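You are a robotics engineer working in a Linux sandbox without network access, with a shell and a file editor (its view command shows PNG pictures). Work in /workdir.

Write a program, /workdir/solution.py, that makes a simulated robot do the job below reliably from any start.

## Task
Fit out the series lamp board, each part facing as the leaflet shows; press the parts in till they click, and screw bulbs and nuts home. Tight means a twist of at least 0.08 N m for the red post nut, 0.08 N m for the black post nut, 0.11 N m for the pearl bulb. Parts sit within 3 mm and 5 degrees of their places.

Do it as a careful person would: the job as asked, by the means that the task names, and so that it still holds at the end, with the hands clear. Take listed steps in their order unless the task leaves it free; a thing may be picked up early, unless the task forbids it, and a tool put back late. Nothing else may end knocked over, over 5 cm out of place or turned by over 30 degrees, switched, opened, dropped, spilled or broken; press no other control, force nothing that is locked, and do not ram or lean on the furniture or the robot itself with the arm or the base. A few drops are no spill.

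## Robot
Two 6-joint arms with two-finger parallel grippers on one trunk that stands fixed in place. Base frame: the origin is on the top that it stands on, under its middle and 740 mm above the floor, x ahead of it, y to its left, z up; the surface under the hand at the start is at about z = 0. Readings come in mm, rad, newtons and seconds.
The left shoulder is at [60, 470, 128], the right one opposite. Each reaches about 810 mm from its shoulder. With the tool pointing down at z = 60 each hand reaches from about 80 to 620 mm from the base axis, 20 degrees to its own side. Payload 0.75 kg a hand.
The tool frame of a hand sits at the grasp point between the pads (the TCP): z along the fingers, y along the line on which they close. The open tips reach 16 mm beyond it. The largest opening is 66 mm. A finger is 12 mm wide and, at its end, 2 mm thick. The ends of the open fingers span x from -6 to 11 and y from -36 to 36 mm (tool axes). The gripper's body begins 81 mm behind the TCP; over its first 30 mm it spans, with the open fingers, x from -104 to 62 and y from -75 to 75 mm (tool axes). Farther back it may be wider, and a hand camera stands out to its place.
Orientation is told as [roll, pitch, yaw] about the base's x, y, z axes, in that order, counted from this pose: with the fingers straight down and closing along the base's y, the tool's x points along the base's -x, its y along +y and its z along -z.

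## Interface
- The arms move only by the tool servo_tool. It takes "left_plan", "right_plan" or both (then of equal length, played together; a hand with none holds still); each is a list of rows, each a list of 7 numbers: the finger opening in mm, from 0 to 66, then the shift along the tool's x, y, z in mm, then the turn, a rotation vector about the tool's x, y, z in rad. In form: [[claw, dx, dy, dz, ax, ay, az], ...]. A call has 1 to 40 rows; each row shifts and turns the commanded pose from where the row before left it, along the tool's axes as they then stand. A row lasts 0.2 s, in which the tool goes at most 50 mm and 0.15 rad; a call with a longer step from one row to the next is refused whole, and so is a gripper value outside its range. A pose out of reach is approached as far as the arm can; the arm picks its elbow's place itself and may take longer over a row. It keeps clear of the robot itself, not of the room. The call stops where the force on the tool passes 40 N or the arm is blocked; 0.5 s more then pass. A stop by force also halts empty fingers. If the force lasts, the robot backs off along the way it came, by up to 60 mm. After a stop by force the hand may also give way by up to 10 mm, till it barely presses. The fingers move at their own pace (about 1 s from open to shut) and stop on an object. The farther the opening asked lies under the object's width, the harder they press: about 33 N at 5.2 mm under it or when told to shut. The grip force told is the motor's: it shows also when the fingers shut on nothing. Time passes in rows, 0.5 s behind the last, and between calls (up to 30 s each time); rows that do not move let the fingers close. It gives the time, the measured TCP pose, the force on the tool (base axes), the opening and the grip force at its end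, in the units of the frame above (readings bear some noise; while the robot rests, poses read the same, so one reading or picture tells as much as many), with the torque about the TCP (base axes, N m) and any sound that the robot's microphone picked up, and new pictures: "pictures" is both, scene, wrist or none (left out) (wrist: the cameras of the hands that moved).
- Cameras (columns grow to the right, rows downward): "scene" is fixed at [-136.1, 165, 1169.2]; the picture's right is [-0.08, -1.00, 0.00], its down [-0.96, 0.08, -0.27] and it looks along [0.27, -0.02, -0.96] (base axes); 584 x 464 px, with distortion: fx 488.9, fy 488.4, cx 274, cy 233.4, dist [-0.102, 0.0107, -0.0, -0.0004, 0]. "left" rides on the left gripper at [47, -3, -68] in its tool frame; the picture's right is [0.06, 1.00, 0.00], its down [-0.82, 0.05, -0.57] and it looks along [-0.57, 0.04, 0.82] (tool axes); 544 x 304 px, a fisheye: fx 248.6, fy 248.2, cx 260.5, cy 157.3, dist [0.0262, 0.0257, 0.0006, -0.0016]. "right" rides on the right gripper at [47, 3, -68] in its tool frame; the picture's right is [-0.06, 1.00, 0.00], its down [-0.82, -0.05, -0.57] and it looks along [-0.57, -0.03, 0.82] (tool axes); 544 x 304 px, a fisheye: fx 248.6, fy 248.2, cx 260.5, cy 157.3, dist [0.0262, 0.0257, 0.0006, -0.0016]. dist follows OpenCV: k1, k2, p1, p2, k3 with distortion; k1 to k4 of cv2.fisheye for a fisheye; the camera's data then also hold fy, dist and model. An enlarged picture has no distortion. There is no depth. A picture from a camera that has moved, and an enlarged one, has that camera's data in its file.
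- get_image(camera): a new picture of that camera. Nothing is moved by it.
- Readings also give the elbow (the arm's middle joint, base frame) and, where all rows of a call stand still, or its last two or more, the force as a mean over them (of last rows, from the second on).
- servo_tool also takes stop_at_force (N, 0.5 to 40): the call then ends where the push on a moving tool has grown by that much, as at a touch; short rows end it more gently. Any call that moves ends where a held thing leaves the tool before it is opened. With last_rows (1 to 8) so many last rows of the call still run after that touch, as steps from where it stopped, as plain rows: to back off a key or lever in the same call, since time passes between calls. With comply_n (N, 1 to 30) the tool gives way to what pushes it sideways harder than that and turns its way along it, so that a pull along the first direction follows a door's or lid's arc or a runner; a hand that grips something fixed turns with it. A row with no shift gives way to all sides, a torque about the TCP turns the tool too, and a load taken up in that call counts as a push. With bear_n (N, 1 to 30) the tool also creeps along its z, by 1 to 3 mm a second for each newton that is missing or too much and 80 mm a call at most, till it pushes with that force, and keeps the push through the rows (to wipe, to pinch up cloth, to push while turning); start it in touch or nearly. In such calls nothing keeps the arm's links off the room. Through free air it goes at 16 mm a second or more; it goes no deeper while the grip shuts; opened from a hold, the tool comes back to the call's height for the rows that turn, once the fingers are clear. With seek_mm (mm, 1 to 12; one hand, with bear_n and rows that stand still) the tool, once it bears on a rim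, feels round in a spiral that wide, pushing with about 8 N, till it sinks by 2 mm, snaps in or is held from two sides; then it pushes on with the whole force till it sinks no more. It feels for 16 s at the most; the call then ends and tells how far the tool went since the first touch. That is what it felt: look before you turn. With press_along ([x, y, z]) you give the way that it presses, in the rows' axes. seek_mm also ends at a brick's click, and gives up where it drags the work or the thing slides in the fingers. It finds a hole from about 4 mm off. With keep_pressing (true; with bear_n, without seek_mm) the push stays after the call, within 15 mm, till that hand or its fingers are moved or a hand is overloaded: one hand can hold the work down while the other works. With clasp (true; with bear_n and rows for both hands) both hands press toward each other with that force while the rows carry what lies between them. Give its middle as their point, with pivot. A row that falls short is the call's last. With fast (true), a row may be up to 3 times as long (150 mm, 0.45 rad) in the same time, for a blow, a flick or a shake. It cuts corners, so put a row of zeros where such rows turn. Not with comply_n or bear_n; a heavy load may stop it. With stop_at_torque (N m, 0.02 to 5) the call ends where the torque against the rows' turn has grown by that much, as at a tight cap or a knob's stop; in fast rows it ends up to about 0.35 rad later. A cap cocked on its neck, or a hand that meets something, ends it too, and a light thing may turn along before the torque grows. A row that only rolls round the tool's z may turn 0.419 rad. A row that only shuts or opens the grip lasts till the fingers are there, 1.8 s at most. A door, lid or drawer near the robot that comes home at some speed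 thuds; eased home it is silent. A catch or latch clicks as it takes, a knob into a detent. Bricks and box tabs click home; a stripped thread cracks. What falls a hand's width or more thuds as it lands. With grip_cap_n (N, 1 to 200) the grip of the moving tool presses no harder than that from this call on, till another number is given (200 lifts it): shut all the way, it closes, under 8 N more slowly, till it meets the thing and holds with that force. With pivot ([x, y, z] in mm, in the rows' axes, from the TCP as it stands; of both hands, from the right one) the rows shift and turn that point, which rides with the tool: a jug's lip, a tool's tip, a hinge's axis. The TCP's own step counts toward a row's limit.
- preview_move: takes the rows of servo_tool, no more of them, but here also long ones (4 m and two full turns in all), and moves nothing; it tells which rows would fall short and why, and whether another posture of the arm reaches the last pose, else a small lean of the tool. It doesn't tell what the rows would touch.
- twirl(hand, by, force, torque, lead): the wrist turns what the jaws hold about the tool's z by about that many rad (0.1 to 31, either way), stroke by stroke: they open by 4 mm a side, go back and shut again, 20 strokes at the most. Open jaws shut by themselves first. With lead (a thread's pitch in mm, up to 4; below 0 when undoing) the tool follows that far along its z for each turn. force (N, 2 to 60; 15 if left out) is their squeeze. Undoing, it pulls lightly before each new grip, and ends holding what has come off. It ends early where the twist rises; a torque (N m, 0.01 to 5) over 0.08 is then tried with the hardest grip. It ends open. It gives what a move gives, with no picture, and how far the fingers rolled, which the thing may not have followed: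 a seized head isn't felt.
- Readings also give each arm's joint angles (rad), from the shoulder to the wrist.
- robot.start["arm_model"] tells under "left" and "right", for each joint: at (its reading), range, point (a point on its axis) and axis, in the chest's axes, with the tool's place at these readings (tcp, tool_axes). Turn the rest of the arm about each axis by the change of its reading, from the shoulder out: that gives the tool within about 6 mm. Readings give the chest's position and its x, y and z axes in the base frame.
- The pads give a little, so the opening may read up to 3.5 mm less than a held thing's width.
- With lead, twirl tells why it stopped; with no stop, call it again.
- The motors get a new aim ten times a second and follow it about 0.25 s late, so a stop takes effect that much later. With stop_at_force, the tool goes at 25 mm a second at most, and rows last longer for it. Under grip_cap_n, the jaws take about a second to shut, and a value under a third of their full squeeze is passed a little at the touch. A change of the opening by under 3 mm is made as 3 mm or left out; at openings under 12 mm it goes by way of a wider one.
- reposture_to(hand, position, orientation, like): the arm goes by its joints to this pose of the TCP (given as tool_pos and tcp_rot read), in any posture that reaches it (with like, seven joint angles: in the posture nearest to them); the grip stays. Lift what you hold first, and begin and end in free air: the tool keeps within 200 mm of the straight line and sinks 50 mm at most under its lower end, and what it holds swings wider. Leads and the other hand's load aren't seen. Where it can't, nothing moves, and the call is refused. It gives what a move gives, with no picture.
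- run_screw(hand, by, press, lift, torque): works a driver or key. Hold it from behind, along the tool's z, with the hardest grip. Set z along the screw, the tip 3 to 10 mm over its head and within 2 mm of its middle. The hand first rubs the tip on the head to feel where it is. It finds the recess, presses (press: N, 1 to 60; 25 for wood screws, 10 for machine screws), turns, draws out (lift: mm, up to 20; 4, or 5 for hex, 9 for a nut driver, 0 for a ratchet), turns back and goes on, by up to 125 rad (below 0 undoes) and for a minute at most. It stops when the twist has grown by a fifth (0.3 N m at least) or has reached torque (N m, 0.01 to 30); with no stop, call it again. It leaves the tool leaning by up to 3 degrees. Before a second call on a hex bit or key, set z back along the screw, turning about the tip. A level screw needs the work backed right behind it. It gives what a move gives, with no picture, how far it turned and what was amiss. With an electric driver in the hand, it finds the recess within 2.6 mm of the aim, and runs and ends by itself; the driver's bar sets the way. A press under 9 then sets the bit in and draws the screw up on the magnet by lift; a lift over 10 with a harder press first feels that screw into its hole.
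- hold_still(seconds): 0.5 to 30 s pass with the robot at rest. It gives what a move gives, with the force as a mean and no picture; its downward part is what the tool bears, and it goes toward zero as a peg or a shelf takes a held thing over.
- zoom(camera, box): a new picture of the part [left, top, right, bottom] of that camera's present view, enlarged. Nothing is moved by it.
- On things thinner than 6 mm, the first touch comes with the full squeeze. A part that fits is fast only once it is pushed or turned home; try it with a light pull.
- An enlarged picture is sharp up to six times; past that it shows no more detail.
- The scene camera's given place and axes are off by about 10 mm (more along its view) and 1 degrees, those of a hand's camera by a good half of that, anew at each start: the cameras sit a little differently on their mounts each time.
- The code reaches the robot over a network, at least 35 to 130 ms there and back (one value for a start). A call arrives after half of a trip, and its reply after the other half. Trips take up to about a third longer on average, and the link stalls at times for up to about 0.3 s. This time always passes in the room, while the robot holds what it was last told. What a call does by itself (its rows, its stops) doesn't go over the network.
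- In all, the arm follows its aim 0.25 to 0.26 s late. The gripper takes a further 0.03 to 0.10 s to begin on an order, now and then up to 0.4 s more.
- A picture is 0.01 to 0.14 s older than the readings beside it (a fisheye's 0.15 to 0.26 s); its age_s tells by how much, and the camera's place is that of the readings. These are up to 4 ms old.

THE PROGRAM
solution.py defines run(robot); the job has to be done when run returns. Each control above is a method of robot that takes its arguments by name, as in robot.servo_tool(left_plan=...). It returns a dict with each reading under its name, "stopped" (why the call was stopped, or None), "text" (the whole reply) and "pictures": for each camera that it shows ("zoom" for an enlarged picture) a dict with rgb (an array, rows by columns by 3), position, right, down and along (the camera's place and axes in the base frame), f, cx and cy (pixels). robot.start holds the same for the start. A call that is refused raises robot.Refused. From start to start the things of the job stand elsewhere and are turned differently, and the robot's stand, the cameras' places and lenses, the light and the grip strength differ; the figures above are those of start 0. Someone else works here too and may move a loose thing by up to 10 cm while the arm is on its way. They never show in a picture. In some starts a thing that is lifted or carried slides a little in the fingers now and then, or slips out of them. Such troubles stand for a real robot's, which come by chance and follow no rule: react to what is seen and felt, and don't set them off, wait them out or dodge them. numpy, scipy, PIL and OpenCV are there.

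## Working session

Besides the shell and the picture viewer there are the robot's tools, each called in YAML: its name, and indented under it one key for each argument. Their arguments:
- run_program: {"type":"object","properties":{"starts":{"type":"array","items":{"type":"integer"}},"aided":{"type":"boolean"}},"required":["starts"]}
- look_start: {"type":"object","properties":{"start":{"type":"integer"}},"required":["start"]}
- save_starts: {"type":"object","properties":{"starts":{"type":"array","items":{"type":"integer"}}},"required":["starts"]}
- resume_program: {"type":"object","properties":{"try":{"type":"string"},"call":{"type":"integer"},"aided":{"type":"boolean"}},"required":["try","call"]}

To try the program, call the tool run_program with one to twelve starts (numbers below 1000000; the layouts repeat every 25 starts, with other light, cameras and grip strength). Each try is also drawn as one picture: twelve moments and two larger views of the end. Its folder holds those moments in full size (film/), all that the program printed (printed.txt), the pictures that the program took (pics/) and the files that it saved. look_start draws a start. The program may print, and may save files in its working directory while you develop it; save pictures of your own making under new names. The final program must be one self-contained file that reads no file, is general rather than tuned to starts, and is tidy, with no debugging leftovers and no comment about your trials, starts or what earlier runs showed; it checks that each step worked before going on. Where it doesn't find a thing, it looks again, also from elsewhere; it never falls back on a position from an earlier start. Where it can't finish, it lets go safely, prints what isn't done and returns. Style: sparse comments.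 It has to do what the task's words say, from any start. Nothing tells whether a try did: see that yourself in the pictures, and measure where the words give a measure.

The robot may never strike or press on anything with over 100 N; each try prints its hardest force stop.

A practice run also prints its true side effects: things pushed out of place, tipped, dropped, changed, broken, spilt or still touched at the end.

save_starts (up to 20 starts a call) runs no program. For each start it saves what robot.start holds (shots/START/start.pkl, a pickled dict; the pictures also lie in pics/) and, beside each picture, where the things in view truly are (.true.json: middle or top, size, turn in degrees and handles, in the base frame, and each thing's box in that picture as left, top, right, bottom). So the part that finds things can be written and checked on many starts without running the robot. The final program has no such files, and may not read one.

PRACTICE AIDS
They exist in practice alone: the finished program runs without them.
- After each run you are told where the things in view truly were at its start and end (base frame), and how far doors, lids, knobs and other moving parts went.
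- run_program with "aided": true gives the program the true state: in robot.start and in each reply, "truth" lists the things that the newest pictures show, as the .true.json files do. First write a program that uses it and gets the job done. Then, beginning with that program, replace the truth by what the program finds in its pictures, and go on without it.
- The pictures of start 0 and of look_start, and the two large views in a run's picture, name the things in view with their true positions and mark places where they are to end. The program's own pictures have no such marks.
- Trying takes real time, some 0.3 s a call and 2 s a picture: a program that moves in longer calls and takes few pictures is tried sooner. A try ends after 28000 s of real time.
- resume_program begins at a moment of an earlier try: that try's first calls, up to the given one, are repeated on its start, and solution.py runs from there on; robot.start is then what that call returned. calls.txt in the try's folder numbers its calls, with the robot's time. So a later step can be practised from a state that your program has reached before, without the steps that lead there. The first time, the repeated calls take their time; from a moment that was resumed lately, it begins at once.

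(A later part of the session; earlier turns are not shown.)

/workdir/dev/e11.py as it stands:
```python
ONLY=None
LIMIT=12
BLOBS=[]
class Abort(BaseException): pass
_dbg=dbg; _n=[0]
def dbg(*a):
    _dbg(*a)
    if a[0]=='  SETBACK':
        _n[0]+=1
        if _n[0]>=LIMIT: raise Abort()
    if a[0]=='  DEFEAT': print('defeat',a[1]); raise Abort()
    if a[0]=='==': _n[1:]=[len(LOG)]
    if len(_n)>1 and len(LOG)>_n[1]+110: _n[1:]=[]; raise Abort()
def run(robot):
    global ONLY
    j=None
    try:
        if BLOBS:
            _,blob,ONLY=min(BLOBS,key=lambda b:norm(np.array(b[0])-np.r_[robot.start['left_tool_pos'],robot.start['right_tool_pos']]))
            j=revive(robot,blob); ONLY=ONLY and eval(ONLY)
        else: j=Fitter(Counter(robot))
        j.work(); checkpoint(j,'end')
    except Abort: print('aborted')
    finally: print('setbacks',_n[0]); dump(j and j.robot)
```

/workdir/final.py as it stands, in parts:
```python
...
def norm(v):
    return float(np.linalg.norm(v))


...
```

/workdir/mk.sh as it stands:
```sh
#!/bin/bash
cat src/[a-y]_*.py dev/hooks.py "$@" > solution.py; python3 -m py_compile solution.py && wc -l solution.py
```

View /workdir/pics/m.png

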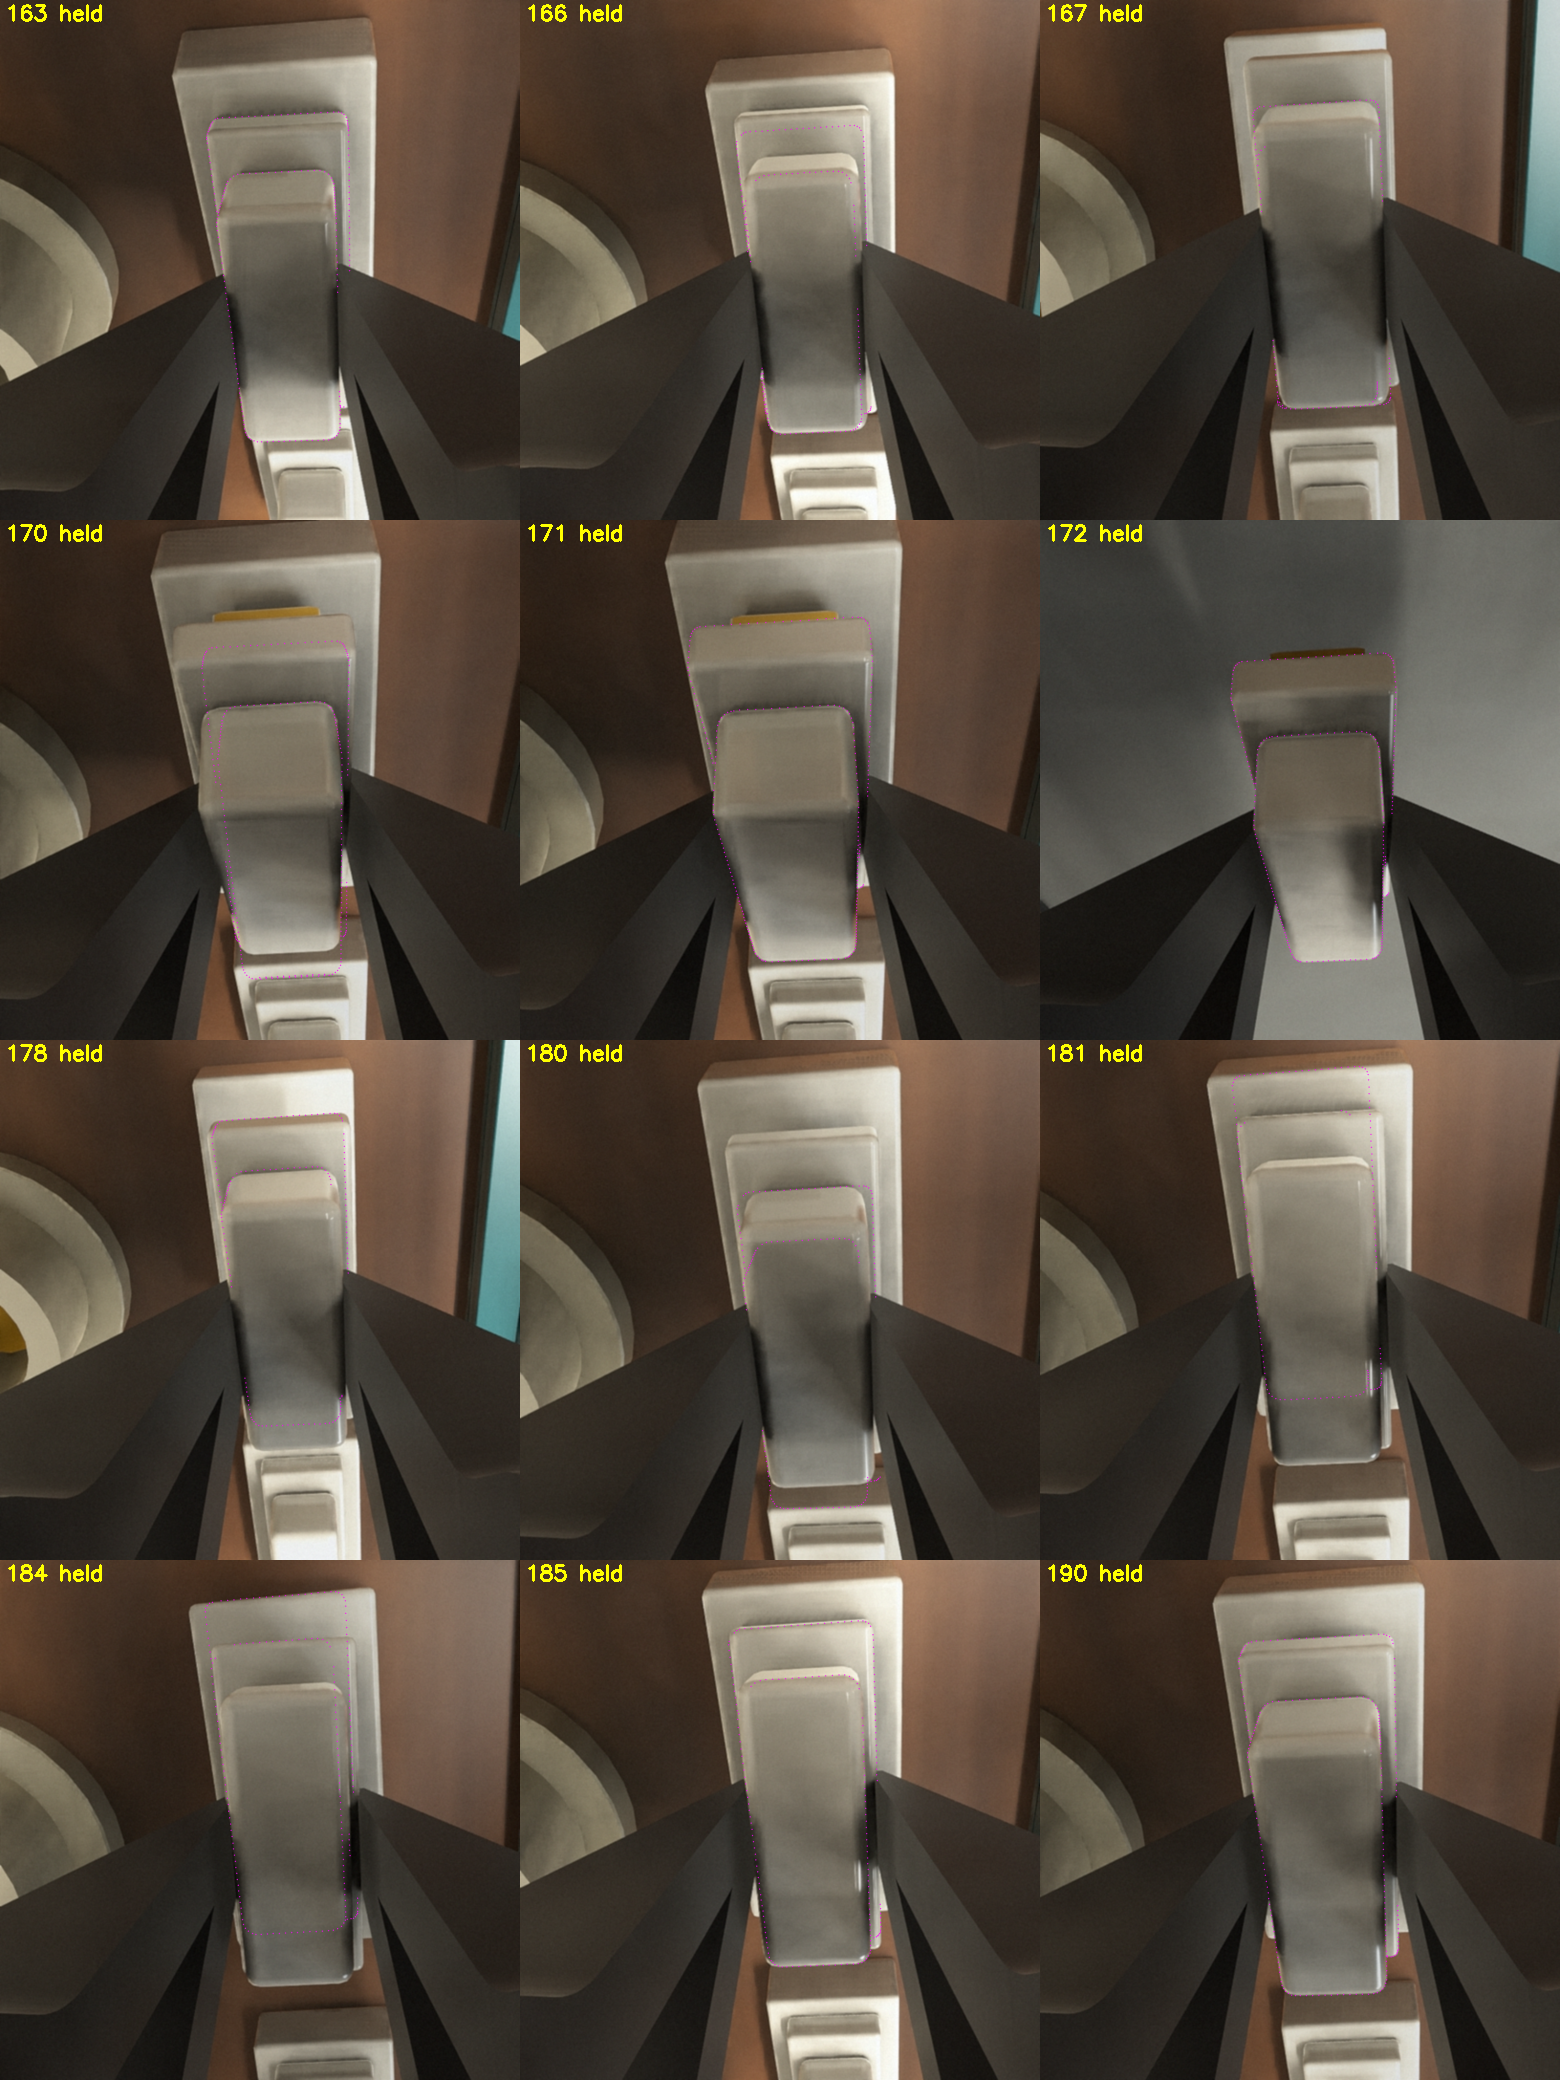

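```bash
cd /workdir && cat > dev/t54.py <<'E'
import re,glob,numpy as np
np.set_printoptions(suppress=True,precision=1,linewidth=200)
for r in sorted(glob.glob('runs/03[0-9]_*')):
    try: t=open(r+'/dbg.txt').read()
    except: continue
    for sec in re.split(r'^== ',t,flags=re.M)[1:]:
        k=sec.split(' (')[0]
        if r.endswith('035_start44') and 'fuse' in k: continue
        for m in re.finditer(r'held (\d+) ([\d.]+) ([\d.]+) \[([^\]]*)\]',sec):
            d=np.array(m[4].split(),float); j=np.linalg.norm(d[:3]); g=float(m[3])-float(m[2])
            if g>0.03: print(r[5:],k[:8],m[1],m[2],m[3],d,'KEPT' if g>0.04+0.01*j else 'REJ')
E
python3 dev/t54.py
```

```text
030_start10 switch m 29 0.61 0.67 [ 0.1 -0.  -0.9  0.  -4.9 -0.1] KEPT
030_start10 switch m 30 0.58 0.68 [-0.1  0.4 -1.5  0.4 -6.9  0.1] KEPT
030_start10 cover pl 54 0.39 0.48 [-1.   0.6  4.8 -0.  -0.2  0.1] KEPT
030_start10 cover pl 57 0.48 0.52 [-0.9  0.3 -2.1 -1.3 -2.1 -0.6] REJ
030_start10 knob 74 0.42 0.57 [-0.4  0.  -0.7  0.3  3.6 -0.3] KEPT
030_start12 fuse car 80 0.68 0.74 [-0.2  0.1  0.9 -0.   3.4 -0.6] KEPT
030_start12 fuse car 85 0.70 0.76 [-0.7  0.2  0.8 -0.1  3.  -0.1] KEPT
030_start6 cover pl 80 0.39 0.58 [-3.   0.2  0.9  0.2 -0.2 -0. ] KEPT
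030_start8 switch m 35 0.62 0.67 [-0.4  0.2 -0.1  0.7  1.6  0.2] KEPT
030_start8 ammeter 77 0.67 0.74 [ 1.6 -0.3 -1.6 -0.3 -0.3  0.2] KEPT
030_start8 fuse car 91 0.47 0.51 [-0.5  1.3 -8.  -1.2  3.9 -1.4] REJ
031_start11 bulb 113 0.45 0.52 [-0.2  0.1  1.  -1.4 -1.9  0.2] KEPT
031_start14 fuse car 69 0.50 0.59 [-0.3  0.1 -0.1  2.1  0.8 -0.2] KEPT
031_start14 bulb 150 0.48 0.68 [-0.8 -0.5  4.8  2.2 -0.8 -0. ] KEPT
031_start6 fuse car 115 0.71 0.77 [-0.6  0.5 -0.2  1.1  0.8  0.5] KEPT
031_start8 switch m 32 0.59 0.64 [-0.7  0.2  0.  -0.1  1.6  0.2] KEPT
031_start9 bulb 286 0.62 0.68 [ 1.3  0.1 -1.7  1.9 -2.7  0. ] REJ
032_start15 three-pi 41 0.35 0.69 [-1.6  0.4  6.1 -0.8 -0.1 -0.2] KEPT
032_start16 fuse car 109 0.66 0.72 [-0.7 -0.   1.9 -1.8 -0.2 -0.2] REJ
032_start18 fuse car 84 0.49 0.53 [-0.3  0.2 -0.2  1.8  0.7 -0.7] REJ
032_start19 switch m 28 0.53 0.60 [-1.1  0.1 -1.   0.8 -3.9  0.1] KEPT
032_start19 fuse car 102 0.59 0.64 [ 0.5  0.1  0.5 -0.2  1.6  0. ] KEPT
032_start19 fuse car 103 0.47 0.53 [-1.9  0.6  1.6  0.8 -1.8  0. ] REJ
032_start25 fuse car 92 0.57 0.67 [-0.3  0.6 -0.1  2.1  0.2  0.9] KEPT
032_start26 fuse car 81 0.48 0.66 [ 0.3  0.  -0.1  1.   8.1 -0.4] KEPT
032_start26 fuse car 83 0.61 0.69 [-0.1  0.  -0.5 -1.   4.7  0.3] KEPT
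032_start26 fuse car 84 0.65 0.72 [-2.3  0.6  0.6  0.1  3.4  0.2] KEPT
032_start28 switch m 71 0.62 0.68 [-1.6  0.2  2.1  0.5  2.6  0.5] REJ
032_start28 three-pi 96 0.51 0.58 [-2.4  0.7  1.  -1.1 -2.1 -1. ] KEPT
032_start28 three-pi 108 0.61 0.65 [-3.4 -0.3  1.6  2.2 -2.4  1.6] REJ
032_start28 three-pi 114 0.48 0.55 [-1.9  0.5 -0.3  1.9 -1.9  1.1] KEPT
032_start28 three-pi 184 0.50 0.56 [-2.7  0.7  1.1 -0.9 -2.1 -1.3] REJ
032_start29 bulb 98 0.58 0.63 [-1.2 -0.3 -1.2  2.6 -3.7  0. ] REJ
032_start30 switch m 34 0.39 0.65 [-0.6  0.1 -0.9  1.  15.5 -0.3] KEPT
032_start30 fuse car 87 0.63 0.69 [-1.9  0.5  0.1  0.5  2.6  0.7] KEPT
032_start30 bulb 125 0.58 0.66 [ 0.1 -0.  -1.1  1.9 -2.  -0. ] KEPT
032_start42 switch m 27 0.57 0.63 [-0.8  0.1  2.  -0.   2.2  0.4] REJ
032_start42 voltmete 59 0.27 0.67 [  0.2  -0.   -1.9  -0.2 -10.7   0.1] KEPT
032_start42 voltmete 62 0.38 0.55 [-0.9  0.3 -1.   1.  -6.4 -0.6] KEPT
032_start42 voltmete 63 0.26 0.45 [ 2.2  1.6 -0.1  2.9 -7.8 -0.2] KEPT
032_start42 ammeter 73 0.20 0.80 [ 3.   0.3  6.  -0.1 -4.2  0.6] KEPT
032_start42 knob 82 0.40 0.51 [ 0.1 -0.  -0.1  0.3  3.5  0.6] KEPT
032_start42 fuse car 93 0.42 0.52 [-0.3  0.5  1.8  2.7  0.2  3.3] KEPT
032_start42 fuse car 95 0.43 0.57 [-1.7  0.6 -2.8  1.  13.7  0.8] KEPT
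033_start18 fuse car 90 0.59 0.66 [-0.3 -0.1 -1.4 -0.9  3.5 -0. ] KEPT
033_start18 fuse car 92 0.67 0.73 [-0.1  0.  -0.8  0.3  2.4  0.1] KEPT
033_start18 fuse car 94 0.63 0.69 [ 0.   0.  -0.2  0.5  2.  -0. ] KEPT
033_start28 knob 72 0.51 0.73 [-0.2  0.  -1.3 -0.  -8.6 -0.4] KEPT
033_start31 switch m 25 0.48 0.75 [2.8 0.5 5.2 0.1 0.8 0.1] KEPT
033_start31 switch m 27 0.38 0.75 [-0.3  0.  -0.9  0.3  8.6  0. ] KEPT
033_start31 switch m 28 0.51 0.72 [-0.8  0.9  0.6 -0.6  4.4 -0.1] KEPT
033_start31 pilot la 60 0.66 0.71 [-0.5  0.4  3.2 -0.1  4.   0.1] REJ
033_start31 fuse car 109 0.69 0.74 [-0.9  0.8 -1.3  2.5  0.8  1.2] REJ
033_start32 switch m 31 0.54 0.59 [ 0.   0.2 -0.2  0.7  1.1  0.1] KEPT
033_start33 bulb 110 0.61 0.67 [ 0.4  0.2  0.6  0.4 -2.2 -0. ] KEPT
033_start34 switch m 25 0.59 0.68 [-0.9  0.2  2.9  0.4  2.9  0.4] KEPT
033_start34 switch m 30 0.60 0.67 [-0.   0.2  3.9  0.2  3.2  0.2] REJ
033_start34 switch m 32 0.50 0.64 [-0.2  0.  -0.3  0.3  5.1  0.2] KEPT
033_start34 switch m 43 0.64 0.69 [-0.5  0.2  4.5  0.2  2.7  0.2] REJ
033_start34 three-pi 56 0.55 0.66 [ 2.   1.4 -2.2  0.1  3.   0.2] KEPT
033_start35 switch m 29 0.58 0.70 [-0.1  0.  -1.   0.2 -7.3 -0.2] KEPT
033_start35 fuse car 78 0.65 0.69 [ 0.7  0.1 -0.6  0.7  0.4 -0.1] REJ
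033_start35 fuse car 82 0.57 0.61 [ 0.2  0.1 -0.3  0.7  2.3  0.1] REJ
033_start37 pilot la 39 0.52 0.57 [-0.2  0.6  1.2 -0.6  2.2  0. ] REJ
033_start37 fuse car 82 0.62 0.68 [-1.6  0.4  0.4 -0.6  4.3 -0. ] KEPT
033_start37 bulb 104 0.62 0.66 [ 1.4  0.5  0.8 -0.2 -2.  -0. ] REJ
033_start38 pilot la 40 0.46 0.70 [-0.7  0.4  2.3 -0.1  4.4  0.1] KEPT
033_start38 pilot la 43 0.46 0.74 [ 0.4  0.4 -2.  -0.5 -7.  -0.2] KEPT
033_start38 pilot la 44 0.46 0.65 [ 1.1  1.  -0.9  0.2 -8.1  0.1] KEPT
033_start38 pilot la 45 0.44 0.69 [ 0.8  0.3 -1.7  0.1 -7.   0.1] KEPT
033_start38 pilot la 48 0.43 0.72 [-0.3  0.5 -1.7  0.6 -6.6  0.2] KEPT
033_start38 fuse car 86 0.59 0.65 [ 0.4  2.1 -1.   0.3  1.1  0.5] REJ
033_start39 fuse car 72 0.58 0.65 [ 0.4  0.4  0.4  0.2 -0.3 -0.2] KEPT
035_start40 three-pi 50 0.48 0.65 [ 0.2 -0.  -1.  -0.6  9.2 -0.5] KEPT
035_start40 fuse car 90 0.44 0.67 [-1.2 -0.7  0.3 -5.5 -0.7  4.9] KEPT
035_start40 fuse car 96 0.61 0.72 [-0.9 -0.4  1.8 -0.7  4.2 -0.5] KEPT
035_start40 fuse car 105 0.48 0.53 [-0.1  0.1  1.7 -1.6  6.4 -0.3] REJ
035_start40 fuse car 106 0.37 0.66 [-0.3  0.1 -8.3  2.3  8.1 -0.6] KEPT
035_start40 fuse car 107 0.62 0.75 [-2.6 -0.3 -1.4  0.3  5.6 -0.3] KEPT
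035_start41 switch m 61 0.61 0.66 [1.4 0.5 0.3 0.5 1.2 0.5] REJ
035_start41 switch m 71 0.63 0.72 [-0.8  0.4  2.2  0.2  4.  -0.1] KEPT
035_start41 pilot la 82 0.62 0.69 [ 1.1  0.2  1.1 -0.1 -2.6 -0.1] KEPT
035_start41 fuse car 201 0.63 0.68 [-1.6  0.4 -0.5 -0.9  2.4 -0.5] REJ
035_start43 fuse car 89 0.74 0.80 [0.5 0.4 0.5 0.4 1.4 0.3] KEPT
035_start50 cover pl 53 0.52 0.58 [ 0.1  0.2  5.8  0.7 -0.1 -0.1] REJ
035_start50 voltmete 61 0.59 0.68 [ 0.2  0.  -0.2  0.   3.6 -0.1] KEPT
035_start50 fuse car 84 0.57 0.64 [ 0.9 -2.8 -1.2  2.5  1.1  1.4] REJ
035_start51 voltmete 147 0.32 0.77 [ 0.   0.  -0.4 -0.1  9.4  0.4] KEPT
035_start51 voltmete 149 0.49 0.84 [-0.  -0.  -0.1  0.2  4.8  0.1] KEPT
035_start51 knob 173 0.42 0.72 [ 0.1 -0.  -0.7 -0.1  7.1  1.2] KEPT
035_start51 fuse car 184 0.78 0.84 [0.1 0.2 0.4 0.9 0.3 0.1] KEPT
035_start53 pilot la 37 0.48 0.52 [ 0.4  0.2  2.8 -0.1  2.5  0. ] REJ
035_start55 pilot la 48 0.51 0.77 [ 0.1  0.  -1.4 -0.2 -6.4 -0.6] KEPT
035_start55 pilot la 49 0.50 0.77 [-0.7  0.3 -1.   0.2 -6.4 -0.2] KEPT
035_start55 pilot la 50 0.43 0.71 [-0.9 -0.5 -2.2 -0.5 -7.6 -1. ] KEPT
035_start55 pilot la 53 0.49 0.79 [-1.4  0.4 -2.   0.3 -6.3 -0.1] KEPT
035_start55 pilot la 54 0.48 0.76 [-1.1 -0.4 -2.2 -0.1 -7.4 -0.8] KEPT
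035_start55 three-pi 60 0.43 0.62 [-0.1  0.1 -0.7  0.8  3.8 -0.4] KEPT
035_start55 bulb 122 0.53 0.58 [ 0.7 -0.   0.7  0.6 -2.4 -0.5] KEPT
035_start57 fuse car 79 0.59 0.65 [-0.1  0.5 -0.7  2.9  2.9 -1.2] KEPT
035_start57 fuse car 81 0.47 0.76 [ -0.1   0.2  -0.7  -2.2 -11.6   0.6] KEPT
```

```bash
cd /workdir && cat > dev/ends.py <<'E'
import sys,glob,cv2,numpy as np
fs=[sorted(glob.glob(d+'/film/11_*.png'))[0] for d in sorted(glob.glob(f'runs/{sys.argv[1]}_start*'))]
ims=[]
for f in fs:
    im=cv2.imread(f); cv2.putText(im,f.split('/')[1],(5,20),0,0.7,(0,255,255),2); ims.append(im)
while len(ims)%3: ims.append(ims[0]*0)
cv2.imwrite('pics/m.png',np.vstack([np.hstack(ims[i:i+3]) for i in range(0,len(ims),3)]))
E
python3 dev/ends.py 035; ./mk.sh dev/e11.py
```

```text
2520 solution.py
```

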